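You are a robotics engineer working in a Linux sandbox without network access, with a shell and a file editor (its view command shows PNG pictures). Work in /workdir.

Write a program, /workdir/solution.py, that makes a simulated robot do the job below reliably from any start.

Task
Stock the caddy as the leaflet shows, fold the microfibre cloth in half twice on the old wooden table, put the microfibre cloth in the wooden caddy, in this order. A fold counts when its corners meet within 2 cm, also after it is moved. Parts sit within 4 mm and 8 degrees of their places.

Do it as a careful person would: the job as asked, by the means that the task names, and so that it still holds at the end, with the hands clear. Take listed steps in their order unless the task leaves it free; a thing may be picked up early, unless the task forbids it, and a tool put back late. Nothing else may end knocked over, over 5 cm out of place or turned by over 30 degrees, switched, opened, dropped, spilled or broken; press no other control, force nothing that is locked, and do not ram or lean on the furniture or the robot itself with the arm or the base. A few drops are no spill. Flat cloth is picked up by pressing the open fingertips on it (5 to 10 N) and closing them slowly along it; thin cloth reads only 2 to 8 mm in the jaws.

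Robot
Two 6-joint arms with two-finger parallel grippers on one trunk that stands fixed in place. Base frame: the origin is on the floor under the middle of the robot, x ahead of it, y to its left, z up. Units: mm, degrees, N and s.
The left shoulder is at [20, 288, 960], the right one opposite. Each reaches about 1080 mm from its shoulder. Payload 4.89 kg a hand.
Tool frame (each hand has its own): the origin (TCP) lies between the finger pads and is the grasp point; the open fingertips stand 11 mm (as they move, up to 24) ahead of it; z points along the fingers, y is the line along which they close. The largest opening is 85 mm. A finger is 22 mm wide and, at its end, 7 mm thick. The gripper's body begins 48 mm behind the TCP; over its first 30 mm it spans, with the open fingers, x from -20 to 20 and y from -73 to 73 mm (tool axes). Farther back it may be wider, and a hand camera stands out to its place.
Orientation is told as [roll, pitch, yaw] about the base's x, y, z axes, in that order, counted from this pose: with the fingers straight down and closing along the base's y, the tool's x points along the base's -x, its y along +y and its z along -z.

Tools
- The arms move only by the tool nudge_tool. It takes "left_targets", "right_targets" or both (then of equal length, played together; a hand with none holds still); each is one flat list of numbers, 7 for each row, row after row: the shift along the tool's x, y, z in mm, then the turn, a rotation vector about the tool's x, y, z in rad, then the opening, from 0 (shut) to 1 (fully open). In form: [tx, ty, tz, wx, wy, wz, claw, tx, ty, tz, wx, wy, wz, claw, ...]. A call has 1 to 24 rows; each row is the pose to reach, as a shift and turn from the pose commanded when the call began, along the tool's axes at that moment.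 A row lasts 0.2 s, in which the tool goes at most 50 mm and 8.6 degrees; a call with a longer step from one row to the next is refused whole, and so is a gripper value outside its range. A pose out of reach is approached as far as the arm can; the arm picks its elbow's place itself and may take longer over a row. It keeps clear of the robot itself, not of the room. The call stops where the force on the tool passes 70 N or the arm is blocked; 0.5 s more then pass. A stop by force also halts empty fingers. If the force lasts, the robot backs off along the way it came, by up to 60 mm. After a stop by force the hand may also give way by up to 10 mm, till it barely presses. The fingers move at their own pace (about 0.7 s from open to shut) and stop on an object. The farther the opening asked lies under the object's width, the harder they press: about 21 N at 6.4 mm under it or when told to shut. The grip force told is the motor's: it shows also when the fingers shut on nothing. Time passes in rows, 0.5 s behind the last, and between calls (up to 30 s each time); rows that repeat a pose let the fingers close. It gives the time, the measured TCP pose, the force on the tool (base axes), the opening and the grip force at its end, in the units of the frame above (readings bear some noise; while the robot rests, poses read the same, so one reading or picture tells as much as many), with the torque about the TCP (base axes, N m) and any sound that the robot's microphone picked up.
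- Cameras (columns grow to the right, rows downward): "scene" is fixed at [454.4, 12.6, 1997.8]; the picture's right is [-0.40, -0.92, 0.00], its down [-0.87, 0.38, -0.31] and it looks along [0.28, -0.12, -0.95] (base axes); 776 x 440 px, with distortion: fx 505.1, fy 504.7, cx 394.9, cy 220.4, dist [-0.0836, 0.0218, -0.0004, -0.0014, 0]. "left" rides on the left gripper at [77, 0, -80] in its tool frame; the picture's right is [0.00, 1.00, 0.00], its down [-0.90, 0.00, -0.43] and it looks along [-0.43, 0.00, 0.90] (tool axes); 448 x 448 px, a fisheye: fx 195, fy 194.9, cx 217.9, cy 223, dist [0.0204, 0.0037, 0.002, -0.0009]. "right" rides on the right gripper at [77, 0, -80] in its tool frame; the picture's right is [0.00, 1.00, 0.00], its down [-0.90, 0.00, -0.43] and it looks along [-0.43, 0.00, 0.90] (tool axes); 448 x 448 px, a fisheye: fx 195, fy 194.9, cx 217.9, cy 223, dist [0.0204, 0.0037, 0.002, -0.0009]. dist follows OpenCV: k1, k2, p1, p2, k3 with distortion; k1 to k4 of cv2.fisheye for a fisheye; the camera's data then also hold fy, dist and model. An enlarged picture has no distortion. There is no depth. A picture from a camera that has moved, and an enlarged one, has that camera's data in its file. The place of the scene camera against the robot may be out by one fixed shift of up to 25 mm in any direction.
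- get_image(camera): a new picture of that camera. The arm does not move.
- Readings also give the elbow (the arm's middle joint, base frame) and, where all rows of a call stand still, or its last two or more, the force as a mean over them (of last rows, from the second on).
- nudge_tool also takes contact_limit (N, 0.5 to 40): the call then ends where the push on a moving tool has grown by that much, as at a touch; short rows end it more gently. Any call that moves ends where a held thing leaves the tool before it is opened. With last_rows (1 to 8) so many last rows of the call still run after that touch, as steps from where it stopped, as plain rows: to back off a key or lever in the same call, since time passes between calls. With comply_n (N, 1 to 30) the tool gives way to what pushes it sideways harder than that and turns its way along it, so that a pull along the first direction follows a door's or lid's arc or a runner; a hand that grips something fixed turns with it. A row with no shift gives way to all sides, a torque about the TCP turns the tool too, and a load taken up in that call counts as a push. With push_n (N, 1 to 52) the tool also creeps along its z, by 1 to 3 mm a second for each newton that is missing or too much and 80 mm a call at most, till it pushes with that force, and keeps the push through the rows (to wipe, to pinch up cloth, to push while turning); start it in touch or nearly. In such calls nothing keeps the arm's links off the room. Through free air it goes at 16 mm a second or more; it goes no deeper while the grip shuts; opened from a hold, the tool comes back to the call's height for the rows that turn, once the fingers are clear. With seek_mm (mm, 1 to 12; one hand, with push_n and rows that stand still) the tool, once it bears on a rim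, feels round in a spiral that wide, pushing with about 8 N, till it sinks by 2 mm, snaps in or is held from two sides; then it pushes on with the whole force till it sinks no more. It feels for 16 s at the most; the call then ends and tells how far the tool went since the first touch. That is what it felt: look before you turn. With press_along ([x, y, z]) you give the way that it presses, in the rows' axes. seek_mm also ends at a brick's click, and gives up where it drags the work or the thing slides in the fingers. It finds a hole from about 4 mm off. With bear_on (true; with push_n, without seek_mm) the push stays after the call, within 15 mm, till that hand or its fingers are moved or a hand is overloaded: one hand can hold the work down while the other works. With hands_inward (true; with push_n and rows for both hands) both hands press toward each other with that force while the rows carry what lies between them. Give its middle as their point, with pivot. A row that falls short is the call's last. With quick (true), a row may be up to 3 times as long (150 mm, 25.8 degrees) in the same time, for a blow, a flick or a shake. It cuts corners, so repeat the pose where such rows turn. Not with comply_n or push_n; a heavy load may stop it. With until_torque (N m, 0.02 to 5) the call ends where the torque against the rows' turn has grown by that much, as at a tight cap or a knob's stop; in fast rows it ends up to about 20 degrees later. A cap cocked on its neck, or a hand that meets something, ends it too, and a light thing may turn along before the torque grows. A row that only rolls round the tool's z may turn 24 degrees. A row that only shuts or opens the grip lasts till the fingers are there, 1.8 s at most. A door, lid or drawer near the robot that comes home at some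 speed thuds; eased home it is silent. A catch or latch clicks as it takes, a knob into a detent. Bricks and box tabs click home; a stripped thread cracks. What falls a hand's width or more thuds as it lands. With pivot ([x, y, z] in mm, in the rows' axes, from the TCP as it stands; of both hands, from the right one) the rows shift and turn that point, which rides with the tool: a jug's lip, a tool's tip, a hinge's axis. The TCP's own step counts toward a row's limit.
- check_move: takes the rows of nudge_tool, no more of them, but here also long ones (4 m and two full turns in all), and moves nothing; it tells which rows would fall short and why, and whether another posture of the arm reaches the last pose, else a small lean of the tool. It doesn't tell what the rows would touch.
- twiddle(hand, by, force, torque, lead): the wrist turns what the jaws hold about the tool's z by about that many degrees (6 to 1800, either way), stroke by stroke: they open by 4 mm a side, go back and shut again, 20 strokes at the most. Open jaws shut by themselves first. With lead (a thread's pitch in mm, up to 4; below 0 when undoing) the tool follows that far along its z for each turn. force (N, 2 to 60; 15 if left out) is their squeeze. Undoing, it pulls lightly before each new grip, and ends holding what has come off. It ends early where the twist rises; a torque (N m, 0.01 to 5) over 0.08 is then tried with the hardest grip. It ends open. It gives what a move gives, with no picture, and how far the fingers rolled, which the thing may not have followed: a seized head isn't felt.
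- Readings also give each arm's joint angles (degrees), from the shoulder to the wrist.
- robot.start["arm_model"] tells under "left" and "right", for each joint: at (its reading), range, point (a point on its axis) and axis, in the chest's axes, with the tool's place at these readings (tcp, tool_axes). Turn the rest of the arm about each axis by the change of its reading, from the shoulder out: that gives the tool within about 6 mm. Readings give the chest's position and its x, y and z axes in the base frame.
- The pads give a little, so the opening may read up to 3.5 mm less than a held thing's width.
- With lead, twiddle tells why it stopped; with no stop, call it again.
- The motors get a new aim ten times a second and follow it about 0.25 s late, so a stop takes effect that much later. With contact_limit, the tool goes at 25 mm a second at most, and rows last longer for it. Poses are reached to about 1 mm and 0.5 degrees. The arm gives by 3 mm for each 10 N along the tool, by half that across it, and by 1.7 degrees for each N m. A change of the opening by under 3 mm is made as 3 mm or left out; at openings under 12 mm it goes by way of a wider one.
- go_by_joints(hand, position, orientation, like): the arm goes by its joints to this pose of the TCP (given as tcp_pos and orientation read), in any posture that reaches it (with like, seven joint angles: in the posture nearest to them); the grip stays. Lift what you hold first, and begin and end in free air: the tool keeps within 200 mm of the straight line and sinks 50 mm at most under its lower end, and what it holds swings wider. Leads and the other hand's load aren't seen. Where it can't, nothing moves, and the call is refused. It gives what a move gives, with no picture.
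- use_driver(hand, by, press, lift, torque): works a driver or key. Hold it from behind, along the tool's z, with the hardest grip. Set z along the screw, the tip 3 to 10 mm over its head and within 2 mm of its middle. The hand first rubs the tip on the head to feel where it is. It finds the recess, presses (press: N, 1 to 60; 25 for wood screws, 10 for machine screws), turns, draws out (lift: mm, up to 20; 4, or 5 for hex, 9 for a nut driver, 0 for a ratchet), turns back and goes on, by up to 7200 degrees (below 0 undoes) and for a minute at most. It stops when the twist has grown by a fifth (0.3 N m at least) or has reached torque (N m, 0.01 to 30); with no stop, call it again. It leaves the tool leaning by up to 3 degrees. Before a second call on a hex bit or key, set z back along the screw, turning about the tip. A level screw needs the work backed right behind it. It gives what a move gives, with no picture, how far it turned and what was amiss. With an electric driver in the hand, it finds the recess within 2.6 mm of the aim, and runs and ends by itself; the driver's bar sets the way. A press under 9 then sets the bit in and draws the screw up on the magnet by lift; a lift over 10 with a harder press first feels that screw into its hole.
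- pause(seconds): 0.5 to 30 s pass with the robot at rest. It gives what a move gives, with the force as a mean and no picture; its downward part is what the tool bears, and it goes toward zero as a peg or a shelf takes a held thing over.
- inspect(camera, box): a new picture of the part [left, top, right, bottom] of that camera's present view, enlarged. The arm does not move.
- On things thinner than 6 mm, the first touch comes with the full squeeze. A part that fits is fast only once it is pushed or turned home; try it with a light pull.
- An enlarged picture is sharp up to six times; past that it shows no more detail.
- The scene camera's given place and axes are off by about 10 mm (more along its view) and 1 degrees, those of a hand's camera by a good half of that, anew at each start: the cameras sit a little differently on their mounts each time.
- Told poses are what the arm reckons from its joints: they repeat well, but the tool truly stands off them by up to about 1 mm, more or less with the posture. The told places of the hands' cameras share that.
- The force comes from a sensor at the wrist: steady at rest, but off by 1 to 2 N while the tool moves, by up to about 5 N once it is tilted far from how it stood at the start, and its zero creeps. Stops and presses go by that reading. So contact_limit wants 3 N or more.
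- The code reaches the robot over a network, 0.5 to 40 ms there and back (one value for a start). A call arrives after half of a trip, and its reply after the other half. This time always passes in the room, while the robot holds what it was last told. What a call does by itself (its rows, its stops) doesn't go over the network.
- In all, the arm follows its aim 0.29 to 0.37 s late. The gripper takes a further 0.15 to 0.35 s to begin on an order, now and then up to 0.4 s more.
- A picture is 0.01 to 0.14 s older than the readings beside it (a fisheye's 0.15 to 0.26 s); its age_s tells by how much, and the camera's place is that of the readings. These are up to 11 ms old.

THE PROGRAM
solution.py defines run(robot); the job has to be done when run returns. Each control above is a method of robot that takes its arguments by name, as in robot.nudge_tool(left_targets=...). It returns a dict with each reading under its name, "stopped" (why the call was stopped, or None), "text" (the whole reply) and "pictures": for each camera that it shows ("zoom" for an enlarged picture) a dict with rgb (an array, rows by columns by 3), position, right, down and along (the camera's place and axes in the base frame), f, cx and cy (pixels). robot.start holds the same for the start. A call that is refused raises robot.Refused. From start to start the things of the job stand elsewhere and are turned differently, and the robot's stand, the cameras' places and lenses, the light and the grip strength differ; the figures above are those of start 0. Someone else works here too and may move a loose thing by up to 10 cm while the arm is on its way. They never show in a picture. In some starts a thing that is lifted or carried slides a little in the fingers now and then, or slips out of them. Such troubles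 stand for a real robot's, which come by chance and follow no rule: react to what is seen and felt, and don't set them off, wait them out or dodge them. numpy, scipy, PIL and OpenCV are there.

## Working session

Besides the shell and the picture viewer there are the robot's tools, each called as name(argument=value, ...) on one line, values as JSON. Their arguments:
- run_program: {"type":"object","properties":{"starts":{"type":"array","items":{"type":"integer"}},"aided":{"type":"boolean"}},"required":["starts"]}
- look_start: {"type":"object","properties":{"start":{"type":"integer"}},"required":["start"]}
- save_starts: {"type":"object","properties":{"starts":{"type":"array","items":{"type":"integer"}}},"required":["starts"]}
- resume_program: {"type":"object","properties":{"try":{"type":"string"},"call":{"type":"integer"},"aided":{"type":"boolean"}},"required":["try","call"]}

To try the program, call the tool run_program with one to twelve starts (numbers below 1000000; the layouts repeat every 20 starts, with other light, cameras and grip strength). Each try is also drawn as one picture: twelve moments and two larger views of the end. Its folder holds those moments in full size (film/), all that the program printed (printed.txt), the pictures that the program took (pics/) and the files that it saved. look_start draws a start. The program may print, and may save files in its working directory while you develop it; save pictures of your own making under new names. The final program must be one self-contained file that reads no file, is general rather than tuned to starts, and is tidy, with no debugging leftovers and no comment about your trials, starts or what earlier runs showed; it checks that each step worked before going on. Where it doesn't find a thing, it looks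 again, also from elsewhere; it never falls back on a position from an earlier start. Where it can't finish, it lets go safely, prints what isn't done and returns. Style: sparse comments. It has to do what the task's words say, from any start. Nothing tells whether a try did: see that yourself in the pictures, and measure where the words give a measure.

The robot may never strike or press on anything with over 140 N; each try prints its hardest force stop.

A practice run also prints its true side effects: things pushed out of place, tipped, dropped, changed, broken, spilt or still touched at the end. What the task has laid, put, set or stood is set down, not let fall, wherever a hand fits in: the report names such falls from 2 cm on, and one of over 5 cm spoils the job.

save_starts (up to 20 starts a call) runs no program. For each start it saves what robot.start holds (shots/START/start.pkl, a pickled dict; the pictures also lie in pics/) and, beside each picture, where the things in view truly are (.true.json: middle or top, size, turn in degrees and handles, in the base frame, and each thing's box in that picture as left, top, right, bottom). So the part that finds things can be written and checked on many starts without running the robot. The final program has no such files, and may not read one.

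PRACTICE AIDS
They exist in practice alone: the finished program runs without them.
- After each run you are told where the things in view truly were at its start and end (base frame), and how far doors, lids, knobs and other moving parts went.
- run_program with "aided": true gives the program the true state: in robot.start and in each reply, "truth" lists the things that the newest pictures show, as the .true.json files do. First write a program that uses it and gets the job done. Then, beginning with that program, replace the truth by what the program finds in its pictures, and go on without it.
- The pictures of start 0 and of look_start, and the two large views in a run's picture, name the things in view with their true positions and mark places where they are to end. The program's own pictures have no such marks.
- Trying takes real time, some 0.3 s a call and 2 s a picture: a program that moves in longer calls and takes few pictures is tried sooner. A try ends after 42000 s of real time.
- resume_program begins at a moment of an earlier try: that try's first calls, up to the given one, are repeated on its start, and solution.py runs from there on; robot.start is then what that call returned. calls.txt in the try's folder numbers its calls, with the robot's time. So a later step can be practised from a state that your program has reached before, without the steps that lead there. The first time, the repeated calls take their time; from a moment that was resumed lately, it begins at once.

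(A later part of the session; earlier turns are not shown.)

```bash
cd /workdir; for s in 701 702; do echo == $s; cat runs/073_start$s/notes.txt | cut -c1-220 | head -150; done
```

```text
== 701
 14    25 survey [-1.8 -4.2  6.3 -2.7  0.6 -0.3] [698.9 -45.9   0.1 779.8] 0.90 0.60 0.60
 14    25 locate screw jar 6 380 0.54 [ 535.4 -262.5  780.5] tilt 0.00 err [ 1.4 -2.5  0.5] 0
 14    25 locate grease tub 6 380 0.82 [ 734.6 -196.5  776. ] tilt 0.00 err [ 0.6 -1.5  0. ] 0
 14    25 locate cleaner can 6 380 0.85 [ 922.6 -193.4  806. ] tilt 0.00 err [ 2.6 -0.4  0. ] 0
 14    25 locate oil bottle 6 380 0.59 [ 843.8 -247.6  801. ] tilt 0.00 err [ 1.8 -0.6  0. ] 0
 14    25 locate torch 6 380 0.77 [ 917.6 -116.1  808.8] tilt 0.00 err [ 1.6 -1.1 -0.2] 0
 14    25 locate brush 6 380 0.74 [ 605.6 -227.   803.5] tilt 0.00 err [ 0.6 -2.   0.5] 0
 14    25 plan 16 25.45 (0, 0)
 14    25 travel 24 17 [[708, 74, 905], [571, -58, 904], [535, -190, 902], [535, -262, 902]]
 17    45 caddy 0.82 [698.8 -45.3   0.2 779.8] err [ 0.8 -0.3  0.2]
 17    45 locate screw jar 1 15 0.71 [ 535.5 -261.3  780.5] tilt 0.00 err [ 1.5 -1.3  0.5] 0
 19    49 caddy 0.72 [698.7 -44.7   0.  779.8] err [0.7 0.3 0. ]
 19    49 locate screw jar 1 15 0.72 [ 535.6 -261.3  780.5] tilt 0.00 err [ 1.6 -1.3  0.5] 0
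 22    55 grip 53.90 32.80 [0.2, 0.6, 0.7]
 23    55 reference 0.81 [ 0.2 -1.1 -0.3] [ 0. -0.  0.]
 23    55 travel 8 46 [[536, -261, 823], [556, -213, 823], [560, -165, 853], [608, -133, 853], [656, -133, 853], [704, -133, 853], [752, -133, 853], [796, -101, 853], [819, -103, 853]]
 25    62 caddy 0.78 [698.6 -45.3   0.  779.8] err [ 0.6 -0.3  0. ]
 26    62 held 0.83 [ 0.3  0.2 -0.4] [0. 0. 0.] [ 555.5 -180.6  828.6] tilt 0.10 err [ 1.5  0.4 -0.4] 0
 26    62 travel 8 36 [[556, -181, 852], [592, -133, 853], [640, -133, 853], [688, -133, 853], [736, -133, 853], [780, -113, 853], [819, -103, 853]]
 28    70 caddy 0.82 [698.5 -45.2   0.2 779.8] err [ 0.5 -0.2  0.2]
 29    70 held 0.85 [-0.2  0.1 -0.2] [0. 0. 0.] [ 679.8 -133.   830.8] tilt 0.10 err [ 0.8 -0.  -0.2] 0
 29    70 travel 8 19 [[680, -133, 853], [728, -133, 853], [772, -121, 853], [819, -103, 853], [819, -103, 853]]
 31    78 caddy 0.91 [698.9 -45.7   0.1 779.8] err [ 0.9 -0.7  0.1]
 32    78 held 0.83 [ 0.   0.3 -0.1] [0. 0. 0.] [ 818.4 -103.2  829.9] tilt 0.10 err [ 1.4  0.8 -0.1] 0
 34    83 lower -0.00 [0.1, 0.4, 0.7]
 36    86 RESULT screw jar - ok 61.50
 36    86 plan 16 20.94 (0, 0)
 36    86 travel 24 8 [[818, -104, 908], [735, -184, 908], [735, -196, 908]]
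 38    91 caddy 0.80 [698.4 -45.9   0.1 779.8] err [ 0.4 -0.9  0.1]
 38    91 locate grease tub 1 15 0.88 [ 734.7 -195.5  776. ] tilt 0.00 err [ 0.7 -0.5  0. ] 0
 39    96    TRUTH moved green grease tub [734.0, -195.0, 776.0] [650.0, -217.0, 776.0] 0
 40    96 caddy 0.69 [699.2 -45.2   0.2 779.8] err [ 1.2 -0.2  0.2]
 40    96 fallen 0.00
 40    96 locate grease tub 1 15 0.00
 40    96 locate grease tub 1 130 0.73 [ 649.8 -217.6  776. ] tilt 0.00 err [-0.2 -0.6  0. ] 0
 41    99 plan 16 14.62 (0, 12)
 41    99 travel 24 11 [[734, -197, 908], [712, -218, 910], [652, -218, 910]]
 44   107 caddy 0.83 [698.5 -45.8  -0.  779.8] err [ 0.5 -0.8 -0. ]
 44   107 locate grease tub 1 15 0.74 [ 650.2 -217.6  776. ] tilt 0.00 err [ 0.2 -0.6  0. ] 0
 46   111 caddy 0.81 [698.9 -44.7  -0.  779.8] err [ 0.9  0.3 -0. ]
 46   111 locate grease tub 1 15 0.73 [ 649.3 -216.9  776. ] tilt 0.00 err [-0.7  0.1  0. ] 0
 49   116 grip 47.30 32.40 [0.4, 0.0, 0.5]
 50   116 reference 0.87 [ 1.6  0.7 -0.9] [ 0. -0.  0.]
 50   116 travel 8 35 [[651, -218, 915], [699, -194, 821], [743, -150, 851], [759, -102, 851], [779, -62, 851], [823, -14, 851], [822, 12, 851]]
 52   130 caddy 0.85 [698.8 -45.9   0.1 779.8] err [ 0.8 -0.9  0.1]
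 53   130 held 0.76 [-0.3 -0.2  0.5] [-0.  0. -0.] [ 717.2 -172.3  826. ] tilt 0.10 err [-0.8  0.7  0. ] 0
 53   130 travel 8 26 [[719, -173, 851], [759, -125, 851], [763, -85, 851], [803, -37, 851], [823, 11, 851], [822, 11, 851]]
 55   138 caddy 0.87 [699.2 -46.3   0.2 779.8] err [ 1.2 -1.3  0.2]
 56   138 held 0.68 [-0.2 -0.8  0.4] [-0. -0. -0.] [793.4 -44.4 826.1] tilt 0.20 err [-0.6  0.6  0.1] 0
 56   138 travel 8 9 [[794, -45, 851], [822, 3, 851], [822, 11, 851]]
 58   143 caddy 0.74 [698.5 -46.8   0.4 779.8] err [ 0.5 -1.8  0.4]
 59   143 held 0.85 [-0.4 -0.9  0.3] [0. 0. 0.] [821.2  12.2 826.4] tilt 0.30 err [-0.8  0.2  0.4] 0
 61   149 lower 0.10 [-0.1, 0.5, 1.0]
 63   152 RESULT grease tub - ok 66.10
 63   152 plan 16 28.84 (0, 12)
 63   152 travel 24 12 [[821, 11, 911], [917, -88, 911], [923, -196, 911]]
 65   157 caddy 0.77 [697.9 -45.9  -0.  779.8] err [-0.1 -0.9 -0. ]
 65   157 locate cleaner can 1 15 0.73 [ 920.8 -193.4  806. ] tilt 0.00 err [ 0.8 -0.4  0. ] 0
 67   160 caddy 0.78 [698.1 -45.9   0.  779.8] err [ 0.1 -0.9  0. ]
 67   160 locate cleaner can 1 15 0.75 [ 920.9 -193.4  806. ] tilt 0.00 err [ 0.9 -0.4  0. ] 0
 70   166 grip 37.60 32.90 [-0.6, 0.5, 0.9]
 71   166 reference 0.82 [ 0.  -1.  -0.2] [-0.  0.  0.]
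 71   166 travel 8 32 [[921, -196, 858], [874, -180, 858], [826, -180, 858], [778, -148, 888], [758, -100, 888], [774, -52, 888], [774, -49, 888]]
 73   175 caddy 0.83 [698.5 -46.2   0.1 779.8] err [ 0.5 -1.2  0.1]
 74   175 held 0.81 [ 0.2 -0.4  0.1] [-0.3  0.2  0.1] [ 802.  -169.7  855.5] tilt 0.40 err [-0.  -0.7  0.5] 0
 74   175 travel 8 17 [[802, -172, 888], [759, -124, 888], [771, -76, 888], [775, -49, 888]]
 80   183 DROPPED cleaner can from [ 79.2 -99.3  20.4] to [ 79.2 -99.   56.2] 0
 80   183 RETRY cleaner can dropped
 84   190 caddy 0.89 [699.  -46.2   0.1 779.8] err [ 1.  -1.2  0.1]
 86   193 caddy 0.75 [698.8 -46.3  -0.  779.8] err [ 0.8 -1.3 -0. ]
 86   193 locate cleaner can 2 450 0.76 [ 779.3 -145.7  836. ] tilt 0.00 err [ 1.3 -0.7  0. ] 0
 86   193 plan 16 31.34 (0, 0)
 86   193 travel 24 4 [[804, -187, 923], [779, -146, 923]]
 88   197 caddy 0.83 [698.5 -46.1   0.1 779.8] err [ 0.5 -1.1  0.1]
 88   197 locate cleaner can 1 15 0.74 [ 779.4 -145.4  836. ] tilt 0.00 err [ 1.4 -0.4  0. ] 0
 90   198 caddy 0.80 [698.3 -46.    0.1 779.8] err [ 0.3 -1.   0.1]
 90   198 locate cleaner can 1 15 0.75 [ 779.3 -145.3  836. ] tilt 0.00 err [ 1.3 -0.3  0. ] 0
 93   205 grip 38.10 32.90 [0.0, 0.6, 0.1]
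 94   205 reference 0.82 [-0.1 -0.5  0.1] [-0.4 -0.4  0. ]
 95   207 travel 8 15 [[778, -145, 889], [758, -101, 889], [774, -53, 889], [774, -46, 889]]
 97   214 caddy 0.95 [699.  -45.8   0.  779.8] err [ 1.  -0.8  0. ]
 98   214 held 0.83 [-0.5 -0.3  0.2] [ 0.  -0.2  0. ] [774.4 -45.5 855.5] tilt 0.30 err [-0.6  0.5 -0.5] 0
100   218 lower 0.10 [-0.3, 0.6, 0.7]
102   221 RESULT cleaner can 79,-98,56/0 ok 68.90
102   221 plan 16 27.51 (0, 0)
102   221 travel 24 10 [[775, -46, 911], [847, -188, 911], [844, -248, 911]]
104   225 caddy 0.85 [697.8 -45.6   0.1 779.8] err [-0.2 -0.6  0.1]
104   225 locate oil bottle 1 15 0.67 [ 842.8 -246.9  801. ] tilt 0.00 err [0.8 0.1 0. ] 0
106   227 caddy 0.90 [697.9 -45.8   0.2 779.8] err [-0.1 -0.8  0.2]
106   227 locate oil bottle 1 15 0.63 [ 843.3 -247.   801. ] tilt 0.00 err [1.3 0.  0. ] 0
106   227 fallen 0.54
106   227 locate torch 1 130 0.54 [943.5 -80.8 765.5] tilt 90.00 err [ 27.5  34.2 -43.5] 0
107   230 plan 16 27.58 (0, 0)
107   230 travel 24 2 [[844, -247, 911], [843, -247, 911]]
109   232 caddy 0.85 [698.2 -46.1   0.1 779.8] err [ 0.2 -1.1  0.1]
109   232 locate oil bottle 1 15 0.68 [ 843.3 -247.   801. ] tilt 0.00 err [ 1.3 -0.   0. ] 0
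111   235 caddy 0.89 [697.7 -45.4   0.3 779.8] err [-0.3 -0.4  0.3]
111   235 locate oil bottle 1 15 0.67 [ 843.2 -246.6  801. ] tilt 0.00 err [1.2 0.4 0. ] 0
114   241 grip 29.90 32.90 [0.2, 0.2, 0.1]
115   241 reference 0.67 [ 0.8 -1.2 -0.5] [-0.  0. -0.]
115   241 travel 8 18 [[843, -248, 835], [794, -200, 835], [774, -152, 865], [766, -122, 865]]
121   254 DROPPED oil bottle from [  76.  -129.9   18.4] to [  75.7 -131.    21.2] 0
121   254 RETRY oil bottle dropped
125   259 caddy 0.88 [698.5 -46.2   0.  779.8] err [ 0.5 -1.2  0. ]
127   262 caddy 0.80 [698.6 -46.2   0.  779.8] err [ 0.6 -1.2  0. ]
127   262 fallen 0.14
127   262 locate oil bottle 2 450 0.54 [ 774.9 -176.7  801. ] tilt 0.00 err [ 0.9 -0.7  0. ] 0
127   262 plan 16 26.37 (0, 0)
127   262 travel 24 3 [[786, -197, 901], [775, -177, 901]]
129   269 caddy 0.77 [699.  -45.9  -0.  779.8] err [ 1.  -0.9 -0. ]
129   269 locate oil bottle 1 15 0.67 [ 775.2 -176.   801. ] tilt 0.00 err [1.2 0.  0. ] 0
131   271 caddy 0.75 [698.6 -45.9   0.  779.8] err [ 0.6 -0.9  0. ]
131   271 locate oil bottle 1 15 0.69 [ 775.  -175.8  801. ] tilt 0.00 err [1.  0.2 0. ] 0
134   278 grip 29.70 32.70 [-0.3, 0.3, 0.3]
135   278 reference 0.73 [ 0.8 -0.7 -0.6] [-1.1 -0.5  0. ]
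135   278 travel 8 11 [[775, -176, 864], [767, -128, 866], [767, -122, 866]]
137   286 caddy 0.82 [698.8 -46.2   0.1 779.8] err [ 0.8 -1.2  0.1]
138   286 held 0.72 [-1.2 -0.2  0.9] [-0.5  0.   0. ] [ 768.  -121.5  851. ] tilt 0.10 err [ 0.   0.5 -0. ] 0
140   290 lower -0.51 [-0.2, 0.4, 1.5]
142   294 RESULT oil bottle 75,-130,21/0 ok 72.40
142   294 plan 16 -27.62 (2, 21)
142   294 travel 24 11 [[767, -122, 914], [863, -50, 921], [960, -50, 921]]
144   299 caddy 0.72 [698.6 -46.6   0.3 779.8] err [ 0.6 -1.6  0.3]
144   299 fallen 0.04
144   299 locate torch 1 15 0.08 [931.6 -98.1 808.8] tilt 0.00 err [15.6 16.9 -0.2] 0
144   299 fallen 0.29
144   299 locate torch 1 130 0.37 [ 916.7 -116.5  808.8] tilt 0.00 err [ 0.7 -1.5 -0.2] 0
145   304 plan 16 28.85 (0, 12)
145   304 travel 24 5 [[961, -50, 921], [915, -119, 917]]
147   306 caddy 0.90 [698.5 -46.    0.  779.8] err [ 0.5 -1.   0. ]
147   306 locate torch 1 15 0.88 [ 917.2 -115.2  808.8] tilt 0.00 err [ 1.2 -0.2 -0.2] 0
149   308 caddy 0.90 [698.8 -46.3   0.2 779.8] err [ 0.8 -1.3  0.2]
149   308 locate torch 1 15 0.90 [ 917.6 -115.2  808.8] tilt 0.00 err [ 1.6 -0.2 -0.2] 0
152   313 grip 30.80 32.80 [0.2, 1.1, 0.9]
153   313 reference 0.81 [ 1.5  0.4 -0.7] [-1.6 -0.9  0.4]
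153   313 travel 8 13 [[917, -117, 881], [867, -69, 911], [835, -46, 911], [835, -46, 911]]
154   316    TRUTH moved small black torch [917.0, -116.0, 809.0] [885.0, -179.0, 765.0] 89
154   316    STOP stopped in row 4 (right hand): the held thing left the tool; the commanded pose is now the measured one [890.8, -93.2, 881.4]
154   316 RETRY torch it slipped from the fingers
155   318    TRUTH moved small black torch [885.0, -179.0, 765.0] [1118.0, -356.0, 15.0] 88
155   318     heard thud, thud
158   322 caddy 0.93 [698.7 -46.1   0.  779.8] err [ 0.7 -1.1  0. ]
160   325 caddy 0.79 [698.4 -45.8   0.  779.8] err [ 0.4 -0.8  0. ]
160   325 fallen 0.36
160   325 locate torch 2 450 0.35 [771.4 -53.6 838.8] tilt 0.00 err [-346.6  302.4  823.8] 88
160   325 plan 16 -inf None
160   325 plan 8 15.55 (0, 0)
160   325 travel 24 6 [[825, -131, 918], [771, -54, 901]]
162   340 caddy 0.61 [699.2 -45.7   0.  779.8] err [ 1.2 -0.7  0. ]
162   340 fallen 0.08
== 702
 14    26 survey [-6.6  0.2 -4.9 -3.7  0.2 -0.5] [ 628.1 -247.1   -0.8  780.9] 0.89 0.64 0.79
 14    26 locate screw jar 6 380 0.63 [ 485.4 -466.2  780.5] tilt 0.00 err [-2.6 -2.2  0.5] 0
 14    26 locate grease tub 6 380 0.75 [ 608.7 -403.7  776. ] tilt 0.00 err [-3.3 -0.7  0. ] 0
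 14    26 locate cleaner can 6 380 0.81 [ 854.4 -443.1  806. ] tilt 0.00 err [-0.6 -1.1  0. ] 0
 14    26 locate oil bottle 6 380 0.60 [ 482.1 -391.6  801. ] tilt 0.00 err [-4.9 -3.6  0. ] 0
 14    26 locate torch 6 380 0.68 [ 701.  -411.3  808.8] tilt 0.00 err [-1.  -1.3 -0.2] 0
 14    26 locate brush 6 380 0.68 [ 550.  -387.4  803.5] tilt 0.00 err [-3.  -2.4  0.5] 0
 14    26 plan 16 24.34 (0, 0)
 14    26 travel 24 19 [[638, -123, 905], [497, -262, 905], [485, -358, 903], [485, -466, 902], [485, -466, 902]]
 17    49 caddy 0.40 [ 628.2 -246.9   -1.2  780.9] err [-2.8 -0.9 -0.2]
 17    49 locate screw jar 1 15 0.66 [ 487.  -463.5  780.5] tilt 0.00 err [-1.   0.5  0.5] 0
 17    49 locate oil bottle 1 130 0.56 [ 485.9 -385.2  801. ] tilt 0.00 err [-1.1  2.8  0. ] 0
 18    51 plan 16 25.69 (0, 0)
 18    51 travel 24 2 [[486, -466, 905], [487, -464, 905]]
 20    54 caddy 0.43 [ 628.  -247.    -1.2  780.9] err [-3.  -1.  -0.2]
 20    54 locate screw jar 1 15 0.62 [ 487.  -463.4  780.5] tilt 0.00 err [-1.   0.6  0.5] 0
 22    58 caddy 0.00 [ 56.5 -10.5  37.6 780.9] err [-574.5  235.5   38.6]
 22    58 locate screw jar 1 15 0.67 [ 486.9 -462.7  780.5] tilt 0.00 err [-1.1  1.3  0.5] 0
 25    64 grip 55.20 22.70 [0.0, -0.2, 0.7]
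 26    64 reference 0.80 [ 0.1  0.9 -1.5] [-0.1 -0.3  0. ]
 26    64 travel 8 35 [[486, -463, 824], [534, -459, 824], [578, -443, 876], [626, -395, 876], [670, -347, 871], [714, -311, 854], [747, -307, 854]]
 28    76    TRUTH moved green grease tub [612.0, -403.0, 776.0] [609.0, -414.0, 776.0] 0
 28    76    TRUTH moved small black torch [702.0, -410.0, 809.0] [779.0, -632.0, 132.0] 76
 29    78    TRUTH moved small black torch [779.0, -632.0, 132.0] [787.0, -648.0, 15.0] 88
 29    78     heard thud
 32    82 DROPPED screw jar from [   1.  -147.3   41.2] to [  70.3 -166.9   -2.9] 89
 32    82 RETRY screw jar dropped
 36    87 caddy 0.91 [ 627.8 -246.6   -0.9  780.9] err [-3.2 -0.6  0.1]
 38    90 caddy 0.76 [ 627.4 -246.8   -1.   780.9] err [-3.6 -0.8 -0. ]
 38    90 fallen 0.73
 38    90 locate screw jar 2 450 0.73 [ 693.7 -414.8  778. ] tilt 90.00 err [-2.3  0.2  0. ] 89
 38    90 locate grease tub 1 130 0.58 [ 606.8 -414.1  776. ] tilt 0.00 err [-2.2 -0.1  0. ] 0
 38    90 locate oil bottle 1 130 0.65 [ 481.9 -386.2  801. ] tilt 0.00 err [-5.1  1.8  0. ] 0
 38    90 plan 16 9.84 (0, 45)
 38    90 travel 24 9 [[632, -412, 902], [680, -400, 906], [714, -403, 906]]
 40   102 caddy 0.74 [ 628.3 -246.1   -0.8  780.9] err [-2.7 -0.1  0.2]
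 40   102 fallen 0.23
 40   102 locate screw jar 1 15 0.20 [ 696.6 -411.6  780.5] tilt 0.00 err [0.6 3.4 2.5] 89
 40   102 fallen 0.23
 40   102 locate screw jar 1 130 0.20 [ 696.6 -411.6  780.5] tilt 0.00 err [0.6 3.4 2.5] 89
 40   102 RETRY screw jar it is not where it was
 44   113 caddy 0.84 [ 627.3 -246.7   -0.9  780.9] err [-3.7 -0.7  0.1]
 46   116 caddy 0.71 [ 627.6 -246.2   -1.1  780.9] err [-3.4 -0.2 -0.1]
 46   116 fallen 0.83
 46   116 locate screw jar 2 450 0.83 [ 692.6 -414.5  778. ] tilt 90.00 err [-3.4  0.5  0. ] 89
 46   116 plan 16 7.00 (0, 39)
 46   116 travel 24 16 [[742, -441, 901], [715, -417, 907], [715, -417, 912], [715, -404, 912]]
 49   133 caddy 0.77 [ 627.3 -245.9   -0.5  780.9] err [-3.7  0.1  0.5]
 49   133 fallen 0.23
 49   133 locate screw jar 1 15 0.21 [ 698.1 -412.2  780.5] tilt 0.00 err [2.1 2.8 2.5] 89
 49   133 fallen 0.23
 49   133 locate screw jar 1 130 0.21 [ 698.1 -412.2  780.5] tilt 0.00 err [2.1 2.8 2.5] 89
 49   133 RETRY screw jar it is not where it was
 54   147 caddy 0.85 [ 627.6 -246.7   -0.9  780.9] err [-3.4 -0.7  0.1]
 56   150 caddy 0.71 [ 627.6 -246.1   -1.1  780.9] err [-3.4 -0.1 -0.1]
 56   150 fallen 0.82
 56   150 locate screw jar 2 450 0.82 [ 692.6 -414.4  778. ] tilt 90.00 err [-3.4  0.6  0. ] 89
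 56   150 plan 16 4.02 (0, 45)
 56   150 travel 24 7 [[742, -441, 901], [715, -401, 906], [715, -401, 906]]
 58   162 caddy 0.73 [ 628.2 -245.8   -0.8  780.9] err [-2.8  0.2  0.2]
 58   162 fallen 0.24
 58   162 locate screw jar 1 15 0.24 [ 697.2 -412.3  780.5] tilt 180.00 err [1.2 2.7 2.5] 89
 59   165 plan 16 -36.49 (2, 45)
 59   165 travel 24 10 [[715, -401, 909], [697, -425, 909], [697, -425, 921]]
 62   176 caddy 0.63 [ 626.4 -246.9   -0.9  780.9] err [-4.6 -0.9  0.1]
 62   176 fallen 0.72
 62   176 locate screw jar 1 15 0.72 [ 693.7 -414.6  778. ] tilt 90.00 err [-2.3  0.4  0. ] 89
 62   176 locate cleaner can 1 130 0.84 [ 853.3 -440.6  806. ] tilt 0.00 err [-1.7  1.4  0. ] 0
 63   179 plan 16 1.19 (0, 45)
 63   179 travel 24 10 [[698, -425, 921], [722, -401, 909], [716, -401, 909]]
 66   189 caddy 0.71 [ 628.3 -246.1   -0.8  780.9] err [-2.7 -0.1  0.2]
 66   189 fallen 0.23
 66   189 locate screw jar 1 15 0.18 [ 695.9 -411.4  780.5] tilt 0.00 err [-0.1  3.6  2.5] 89
 66   189 fallen 0.23
 66   189 locate screw jar 1 130 0.18 [ 695.9 -411.4  780.5] tilt 0.00 err [-0.1  3.6  2.5] 89
 66   189 RETRY screw jar it is not where it was
 70   199 caddy 0.84 [ 627.3 -246.6   -0.9  780.9] err [-3.7 -0.6  0.1]
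 72   202 caddy 0.70 [ 627.5 -246.4   -1.1  780.9] err [-3.5 -0.4 -0.1]
 72   202 fallen 0.77
 72   202 locate screw jar 2 450 0.77 [ 692.6 -414.7  778. ] tilt 90.00 err [-3.4  0.3  0. ] 89
 72   202 plan 16 -1.13 (0, 39)
 72   202 travel 24 16 [[743, -437, 902], [715, -413, 907], [715, -413, 912], [715, -404, 912]]
 75   220 caddy 0.77 [ 627.5 -246.1   -0.5  780.9] err [-3.5 -0.1  0.5]
 75   220 fallen 0.26
 75   220 locate screw jar 1 15 0.26 [ 698.7 -404.6  778. ] tilt 90.00 err [ 2.7 10.4  0. ] 89
 76   223 plan 16 -inf None
 76   223 plan 8 -inf None
 76   223 RETRY screw jar there is no room for the fingers
 81   236 caddy 0.85 [ 627.4 -246.7   -0.9  780.9] err [-3.6 -0.7  0.1]
 83   239 caddy 0.71 [ 627.8 -246.3   -1.1  780.9] err [-3.2 -0.3 -0.1]
 83   239 fallen 0.80
 83   239 locate screw jar 2 450 0.80 [ 692.6 -414.6  778. ] tilt 90.00 err [-3.4  0.4  0. ] 89
 83   239 plan 16 -5.77 (0, 45)
 83   239 travel 24 7 [[743, -442, 902], [715, -401, 906], [715, -401, 906]]
 85   251 caddy 0.72 [ 627.9 -246.1   -0.8  780.9] err [-3.1 -0.1  0.2]
 85   251 fallen 0.22
 85   251 locate screw jar 1 15 0.17 [ 698.4 -416.9  780.5] tilt 0.00 err [ 2.4 -1.9  2.5] 89
 85   251 fallen 0.23
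 85   251 locate screw jar 1 130 0.23 [ 677.8 -464.9  778. ] tilt 90.00 err [-18.2 -49.9   0. ] 89
 85   251 RETRY screw jar it is not where it was
 89   261 caddy 0.84 [ 627.5 -246.5   -1.   780.9] err [-3.5 -0.5  0. ]
 91   264 caddy 0.70 [ 627.3 -246.1   -1.1  780.9] err [-3.7 -0.1 -0.1]
 91   264 fallen 0.79
 91   264 locate screw jar 2 450 0.79 [ 692.4 -414.6  778. ] tilt 90.00 err [-3.6  0.4  0. ] 89
 91   264 plan 16 -9.22 (0, 39)
 91   264 travel 24 16 [[742, -438, 902], [715, -414, 907], [715, -414, 912], [715, -404, 912]]
 94   282 caddy 0.77 [ 627.4 -245.8   -0.5  780.9] err [-3.6  0.2  0.5]
 94   282 fallen 0.26
 94   282 locate screw jar 1 15 0.22 [ 698.9 -415.7  780.5] tilt 0.00 err [ 2.9 -0.7  2.5] 89
 95   286 plan 16 -1.74 (0, 34)
 95   286 travel 24 13 [[715, -404, 915], [708, -420, 913], [696, -420, 910], [696, -420, 910]]
 98   296 caddy 0.64 [ 627.6 -247.1   -0.9  780.9] err [-3.4 -1.1  0.1]
 98   296 locate screw jar 1 15 0.23 [ 693.8 -420.9  780.5] tilt 0.00 err [-2.2 -5.9  2.5] 89
 99   298 plan 16 7.91 (0, 34)
 99   298 travel 24 3 [[696, -420, 909], [690, -424, 909]]
101   302 caddy 0.74 [ 627.5 -247.    -1.2  780.9] err [-3.5 -1.  -0.2]
101   302 locate screw jar 1 15 0.33 [ 691.7 -415.4  780.5] tilt 0.00 err [-4.3 -0.4  2.5] 89
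103   307 caddy 0.83 [ 628.  -247.3   -1.3  780.9] err [-3.  -1.3 -0.3]
103   307 locate screw jar 1 15 0.25 [ 679.5 -422.   780.5] tilt 0.00 err [-16.5  -7.    2.5] 89
104   309 plan 16 13.08 (0, 24)
104   309 travel 24 4 [[690, -424, 909], [676, -423, 909]]
106   313 caddy 0.85 [ 627.6 -246.7   -1.   780.9] err [-3.4 -0.7 -0. ]
106   313 locate screw jar 1 15 0.30 [ 691.8 -416.2  780.5] tilt 0.00 err [-4.2 -1.2  2.5] 89
107   314 plan 16 7.80 (0, 34)
107   314 travel 24 3 [[676, -423, 909], [687, -419, 909]]
109   318 caddy 0.81 [ 627.8 -246.9   -1.1  780.9] err [-3.2 -0.9 -0.1]
109   318 locate screw jar 1 15 0.28 [ 690.6 -413.4  780.5] tilt 0.00 err [-5.4  1.6  2.5] 89
111   322 caddy 0.82 [ 628.  -247.1   -1.3  780.9] err [-3.  -1.1 -0.3]
111   322 fallen 0.27
111   322 locate screw jar 1 15 0.20 [ 675.3 -426.8  780.5] tilt 0.00 err [-20.7 -11.8   2.5] 89
111   322 fallen 0.31
111   322 locate screw jar 1 130 0.31 [ 693.8 -412.5  778. ] tilt 90.00 err [-2.2  2.5  0. ] 89
111   322 RETRY screw jar it is not where it was
115   333 caddy 0.83 [ 627.2 -246.6   -0.9  780.9] err [-3.8 -0.6  0.1]
117   336 caddy 0.73 [ 627.7 -245.9   -1.1  780.9] err [-3.3  0.1 -0.1]
117   336 fallen 0.72
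117   336 locate screw jar 2 450 0.72 [ 693.8 -415.3  778. ] tilt 90.00 err [-2.2 -0.3  0. ] 89
117   336 plan 16 -9.49 (0, 38)
117   336 travel 24 16 [[715, -456, 901], [715, -456, 904], [715, -456, 907], [715, -403, 907]]
120   355 caddy 0.76 [ 628.  -245.9   -0.6  780.9] err [-3.   0.1  0.4]
120   355 fallen 0.27
120   355 locate screw jar 1 15 0.27 [ 698.5 -404.6  778. ] tilt 90.00 err [ 2.5 10.4  0. ] 89
121   359 plan 16 -inf None
121   359 plan 8 -inf None
121   359 RETRY screw jar there is no room for the fingers
126   371 caddy 0.85 [ 627.3 -246.5   -1.   780.9] err [-3.7 -0.5  0. ]
128   374 caddy 0.70 [ 627.4 -246.2   -1.1  780.9] err [-3.6 -0.2 -0.1]
128   374 fallen 0.70
128   374 locate screw jar 2 450 0.70 [ 693.4 -415.7  778. ] tilt 90.00 err [-2.6 -0.7  0. ] 89
128   374 plan 16 -17.25 (0, 38)
```

```bash
cd /workdir && cat dev/stock.py
```

```text
NOISE = np.array([[0.8, 2, 0.8], [0.012, 0.035, 0.012]])


def in_hand(kind, pitch, depth):
    """An item in the tool's frame, gripped at an angle to its axis with the fingertips that far past it."""
    R = tool(0, pitch)
    p = kind.hold[0] * UP - (tips(kind.hold[1]) - depth) * R[:, 2]
    return Thing(kind, -p @ R, UP @ R)


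def best_pose(held, thing, gap, points, dislike, least=2.5):
    """The hand's best pose for having the held item where the thing is: score, position and rotation."""
    best = -100.0, None, None
    shut, lowest = held.kind.hold[1], thing.cloud()[:, 2].min()
    for angle in np.arange(0, 360, 7.5):
        R = thing.frame @ turn(angle) @ held.frame.T
        p = thing.foot - R @ held.foot
        if R[2, 2] > -0.46 or abs(R[2, 1]) > 0.3:
            continue
        if not all(reachable('right', q, R) for q in (p, at(p, ABOVE_ALL + max(underhang(R, shut), p[2] - lowest)))):
            continue
        room, cost = 16.0, dislike(p, R) + 15 * abs(R[2, 1])
        for lift, width in ((0, shut + gap), (0, shut), (25, shut + gap), (55, shut + gap), (90, shut + gap)):
            if room - cost > best[0]:
                room = min(room, clearance(p + lift * UP, R, width, points))
        if room > least and room - cost > best[0]:
            best = room - cost, p, R
    return best


class Stocker:
    """Puts the items in their holes with the right hand."""

    def __init__(self, bench):
        self.bench, self.body = bench, bench.body
        self.held = self.bias = None
        self.failed = []

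    def pose(self):
        return self.body.pos('right'), self.body.rot('right')

    def carried(self):
        return [self.held.moved(*self.pose())] if self.held else []

    def move(self, *stops, **options):
        """Moves through the stops and tells whether it got there; a lost item ends the attempt."""
        stopped = self.body.go(*({'right': stop} for stop in stops), **options)
        lost = 'left the tool' in (stopped or '')
        if self.held and (lost or self.body.width('right') < 0.4 * self.held.kind.hold[1]):
            self.held = None
            raise Retry('it slipped from the fingers')
        return not stopped

    def travel(self, p, R, claw=None):
        """Goes toward the place above a pose; with an item, low and slowly, and a part of a long way at a time."""
        bench, start = self.bench, self.pose()
        shape = hand_cloud(max(self.body.width('right'), 85 * (claw or 0)))
        points, ground = bench.obstacles(), lambda P: np.full(P.shape[:-1], ABOVE_ALL - LIFT)
        if self.held:
            shape = np.vstack([shape, self.held.cloud()])
            points, ground = np.vstack([points, bench.caddy.cloud()]), bench.caddy.ground
        for margin in (8, 4, 0) if self.held else (24, 12, 8, 4, 0):
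            stops = route(start, (p, R), shape, points, ground, margin, bench.edge + 40)
            if stops:
                break
        else:
            raise Retry('no clear way')
        note('travel', margin, len(stops), np.array([s[0] for s in stops[::6] + stops[-1:]]).round().astype(int).tolist())
        if self.held:
            self.move(*self.first_leg(stops), hold=2, contact_limit=5)
        elif margin < 24:
            self.move(*[(*stop, claw) for stop in stops], step=12, hold=2)
        else:
            self.move(*[(*stop, claw) for stop in stops], hold=2)

    def first_leg(self, stops):
        """The stops up to the next look. An item that has slid down must be seen before it meets higher ground."""
        ground = [self.bench.caddy.ground(self.held.moved(*stop).cloud()).max() for stop in stops]
        steps = [i for i in range(4, min(len(stops), 24)) if ground[i] > ground[i - 1]]
        return stops[:min(steps, default=18 if len(stops) > 24 else 24)]

    def goals(self, kind):
        """Where an item may be put: in its hole, else stood or laid in the compartment to be gripped anew."""
        caddy = self.bench.caddy
        back = -caddy.frame[:, 0]
        lying = caddy.point(-55, 0, FLOOR + kind.hold[1] / 2) - back * kind.parts[-1][1] / 2
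        return [caddy.seated(kind), Thing(kind, caddy.point(-65, 0, FLOOR)), Thing(kind, lying, back)]

    def plan_placing(self, held, goal, now):
        bench, kind = self.bench, held.kind
        rim = at(goal.foot, RIM) + kind.hole[2] * ring(12)

        def dislike(p, R):
            seen = self.body.view_from(p + (RIM + 7 - FLOOR) * UP, R, kind.hold[1]).sees(rim, bench.things(kind))
            return 8 * (1 - seen.mean()) + 0.02 * way('right', p, now, p, R)[2]

        return best_pose(held, goal, 8, np.vstack([bench.obstacles(kind), bench.caddy.cloud()]), dislike,
                         -1 if self.held else 2.5)

    def plan_grip(self, thing, gap, least):
        """The best grip of an item: how it will lie in the hand, the hand's pose, its opening and the goal it suits."""
        kind, now = thing.kind, self.pose()[1]
        points = np.vstack([self.bench.obstacles(kind), self.bench.caddy.cloud()])

        def dislike(p, R):
            again = sum(np.linalg.norm(rotvec(R.T @ other)) < 0.6 for other in self.failed)
            return 8 * again + 0.02 * way('right', p, now, p, R)[2]

        if thing.stands:
            grips = [(pitch, 10, max(0.35 * pitch, -0.2 * pitch)) for pitch in (0, -12, 12, -24, 24, -34, 34)]
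        else:
            grips = [(side * pitch, depth, -0.6 * depth) for side in (-1, 1) for depth in (10, 5, 1)
                     for pitch in (30, 38, 45, 52, 60, 75, 90, 105, 120, 135, 150)]
        best = -np.inf, None
        for pitch, depth, cost in grips:
            held = in_hand(kind, pitch, depth)
            score, p, R = best_pose(held, thing, gap, points, dislike, least)
            for i, goal in enumerate(self.goals(kind)):
                further = np.linalg.norm(goal.middle - thing.middle) > 25 or goal.axis @ thing.axis < 0.9
                if p is not None and further and score - cost - 25 * i + 16 > best[0]:
                    placing, q, _ = self.plan_placing(held, goal, R)
                    if q is not None and score - cost - 25 * i + placing > best[0]:
                        best = score - cost - 25 * i + placing, (held, p, R, (kind.hold[1] + gap) / 85, i)
        note('plan', gap, best[0], best[1] and (best[1][4], round(np.degrees(np.arccos(min(1, -best[1][2][2, 2]))))))
        return best[1]

    def plan_roll(self, thing):
        """The pose that sets the shut fingertips on top of a lying item, and the stroke toward its freer side."""
        (height, width), others = thing.kind.hold, self.bench.obstacles(thing.kind)
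        points = np.vstack([others, self.bench.caddy.cloud()])
        spot, side = thing.foot + height * thing.axis, unit(np.cross(thing.axis, UP))
        side = max((side, -side), key=lambda s: cdist([spot + 20 * s], points).min())
        poses = [leaned('right', spot + ahead * side + (width / 2 + tips(0)) * UP, tool(heading(side) + yaw))
                 for ahead in (-4, 0, 4, 8) for yaw in (0, 180, 90, 270)]

        def room(pose):
            p, R = pose
            return min(2.5, *(clearance(q, R, 0, points) if reachable('right', q, R) else -1
                              for q in (p, p + 30 * side, p + 45 * UP, p + 90 * UP)))

        best = max(poses, key=room)
        free = room(best) > 1 and cdist(thing.cloud() + 15 * side, others).min() > 3
        return (*best, 30 * side) if free else None

    def search(self, kind, near):
        """Looks for an item from more and more places."""
        bench, views = self.bench, []
        bench.forget(kind)
        x, y = np.clip(near[:2], [540, -420], [800, 100])
        for eye, yaw in (((x - 50, y, 1090), 0), ((x, y - 110, 1090), 70), ((x, y + 110, 1090), -70),
                         ((560, -400, 1130), 0), ((820, -380, 1120), 0), ((700, 130, 1150), 0),
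                         ((690, -150, 1170), 120)):
            views.append(self.body.look_from(eye, tool(yaw)))
            bench.follow_caddy(views[-1])
            if len(views) > 1 and bench.locate(views[-3:], kind, (x, y), 450, 0.34, False):
                return bench.follow_things(views[-1], kind)
        raise Retry('it is nowhere to be seen')

    def sight(self, kind):
        """Looks at an item from close by; tells whether all is where it was thought to be."""
        bench, view = self.bench, self.body.look()
        thing, places = bench.loose[kind], bench.places()
        bench.follow_caddy(view)
        seen = any(bench.locate([view], kind, thing.middle, span, least, thing.stands)
                   for span, least in ((15, 0.22), (130, 0.33)))
        if not seen or kind in bench.filled:
            raise Retry('it is not where it was')
        bench.follow_things(view, kind)
        return not bench.changed(places)

    def roll_clear(self, kind, p, R, stroke):
        """Rolls an item away from what leaves the fingers no room."""
        note('roll', p, R[:, 0], R[:, 2], stroke)
        self.travel(p, R, 0)
        if self.sight(kind):
            self.move((p - 5 * UP,), contact_limit=4)
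            touch = self.body.pos('right')
            note('touch', touch - p, self.body.read['right_contact_force'])
            if touch[2] < p[2] + 5:
                self.move((touch - 2 * UP,), (touch - 2 * UP + stroke,), step=3, contact_limit=20)
                note('rolled', self.body.pos('right') - touch, self.body.read['right_contact_force'])

    def approach(self, kind):
        """Brings the open hand just over an item; returns the pose to grip it in and the goal that this is good for."""
        bench = self.bench
        for _ in range(5):
            thing = bench.loose[kind]
            plan = self.plan_grip(thing, 16, 2.5)
            roll = not plan and abs(thing.axis[2]) < 0.5 and len(self.failed) < 8 and self.plan_roll(thing)
            if roll:
                self.roll_clear(kind, *roll)
            elif not plan:
                plan = self.plan_grip(thing, 8, 0.5)
            if not plan:
                raise Retry('there is no room for the fingers')
            held, p, R, claw, goal = plan
            self.travel(p, R, claw)
            over = bench.loose[kind].cloud()[:, 2].max() + 8 + tips(85 * claw)
            if self.sight(kind) and self.move((at(p, over),), contact_limit=4) and self.sight(kind):
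                p = p + at(bench.loose[kind].middle - held.moved(p, R).middle, 0)
                self.move((at(p, over),), hold=1)
                return p, goal
            self.rise()
        raise Retry('it does not keep still')

    def pick(self, kind):
        """Grips an item; returns which goal it is to go to."""
        bench, body = self.bench, self.body
        p, goal = self.approach(kind)
        if not self.move((p,), contact_limit=4) and body.pos('right')[2] > p[2] + 4:
            raise Retry('the fingers met something')
        body.still({'right': [0] * 4})
        note('grip', body.width('right'), body.read['right_finger_force'], body.read['right_contact_force'])
        if abs(body.width('right') - kind.hold[1] + 1) > 3.5:
            raise Retry('the grip missed')
        thing = bench.loose.pop(kind)
        p, R = self.pose()
        seen = thing.moved(-p @ R, R.T)
        self.held, self.bias = Thing(kind, seen.foot * [1, 0, 1], seen.axis * [1, 0, 1]), np.zeros((2, 3))
        if thing.stands:
            change, rating = self.look_at_held()
            note('reference', rating, change[0], np.degrees(change[1]))
            if rating > 0.35 and np.linalg.norm(change[0]) < 6:
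                self.bias = change
        if bench.caddy.ground(thing.middle) == RIM:
            self.move((p + 45 * UP,), step=10)
        return goal

    def look_at_held(self):
        """How far the held item's foot and axis seem to have moved in the fingers, and a rating."""
        held, thing = self.held, self.carried()[0]
        view = self.body.look(np.vstack([thing.cloud(), thing.foot - 55 * thing.axis]))
        before = Thing(held.kind, *[held.foot, held.axis] + self.bias)
        now, rating = held_thing(view, before, [self.bench.caddy, *self.bench.things()])
        return np.array([now.foot - before.foot, now.axis - before.axis]), rating

    def aim(self, goal):
        """Looks at the caddy and at the held item; returns the hand's pose that brings the item to its goal."""
        bench, kind = self.bench, self.held.kind
        view = self.body.look()
        found = bench.follow_caddy(view, self.carried())
        bench.follow_things(view, held=self.carried())
        foot = self.carried()[0].foot
        if foot[2] > RIM + 12 or bench.caddy.ground(foot) < RIM:
            change, rating = self.look_at_held()
            slid, swung = (change - np.clip(change, -NOISE, NOISE)) * (rating > 0.35)
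            self.held = Thing(kind, self.held.foot + slid, self.held.axis + swung)
            note('held', rating, change[0], np.degrees(change[1]), thing=self.carried()[0])
        return found, *self.plan_placing(self.held, self.goals(kind)[goal], self.pose()[1])[1:]

    def place(self, goal):
        """Brings the held item to its goal and lets go of it there."""
        bench, body, kind = self.bench, self.body, self.held.kind
        found, (_, p, R) = False, self.plan_placing(self.held, self.goals(kind)[goal], self.pose()[1])
        for _ in range(18):
            here = self.pose()[0]
            if p is None and goal == 2:
                raise Retry('there is no room for the hand')
            if p is None:
                goal += 1
            elif max(way('right', *self.pose(), at(p, here[2]), R)[1:]) > 9:
                self.travel(p, R)
            elif not found:
                self.move((at(here, min(here[2] + 30, p[2] + 130)),), step=10, hold=2)
            elif self.lower(p, R, goal == 0):
                break
            found, p, R = self.aim(goal)
        else:
            raise Retry('it would not go in')
        thing, self.held = self.carried()[0], None
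        self.set_down()
        if goal == 0 and thing.foot[2] < FLOOR + 5:
            bench.filled.append(kind)
        else:
            view = body.look()
            bench.follow_caddy(view, [thing])
            bench.locate([view], kind, thing.middle, 15, 0.22, thing.stands)

    def lower(self, p, R, hole):
        """Lowers the held item till it touches; tells whether it is down."""
        body = self.body

        def short():
            return body.pos('right')[2] - p[2]

        self.move((at(p, body.pos('right')[2]), R), hold=2)
        self.move((p - 6 * UP,), contact_limit=4)
        note('lower', short(), body.read['right_contact_force'])
        if hole and 8 < short() < 34:
            self.move((p - 2 * UP,), step=2, contact_limit=10)
            note('again', body.pos('right') - p, body.read['right_contact_force'])
        if hole and 8 < short() < 34:
            body.still({'right': [0, 0]}, push_n=8, seek_mm=5, press_along=(-UP @ R).tolist())
            note('seek', body.pos('right') - p, body.read['right_contact_force'])
        if short() < (8 if hole else 17):
            return True
        self.move((body.pos('right') + max(25, RIM - FLOOR + 25 - short()) * UP,), step=10, hold=2)
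        return False

    def rise(self):
        p, R = self.pose()
        self.move((at(p, max(p[2], ABOVE_ALL + underhang(R, 0))),), step=25)

    def set_down(self):
        """Lowers what the hand still holds till it bears on something, lets go and rises."""
        if self.held:
            self.held = None
            self.move((self.body.pos('right') - 200 * UP,), contact_limit=4)
        self.body.still({'right': [min(1, (self.body.width('right') + 10) / 85)] * 5})
        self.rise()

    def check(self):
        """Looks at the stocked caddy from two sides and sees to any item that isn't in its hole."""
        bench, deck = self.bench, self.bench.caddy.point(100, 0, 1060)
        views = []
        for offset, yaw, pitch in (([-130, -60, 0], 20, -20), ([-20, -130, 0], 85, -20)):
            views.append(self.body.look_from(deck + offset, tool(yaw, pitch)))
            bench.follow_caddy(views[-1])
        for kind in KINDS:
            if not bench.locate(views, kind, bench.caddy.seated(kind).foot, 10, 0.2):
                bench.forget(kind)
            self.stock(kind)

    def stock(self, kind):
        bench, trouble, self.failed = self.bench, None, []
        near = bench.caddy.top + [0, -200, 0]
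        for _ in range(12):
            try:
                if kind not in bench.loose and kind not in bench.filled:
                    self.search(kind, near)
                if kind in bench.filled:
                    return
                self.place(self.pick(kind))
            except Retry as error:
                note('RETRY', kind.name, error)
                trouble, near = error, self.body.pos('right')
                self.failed.append(self.pose()[1])
                self.set_down()
                bench.forget(kind)
        raise Failed(trouble)
```

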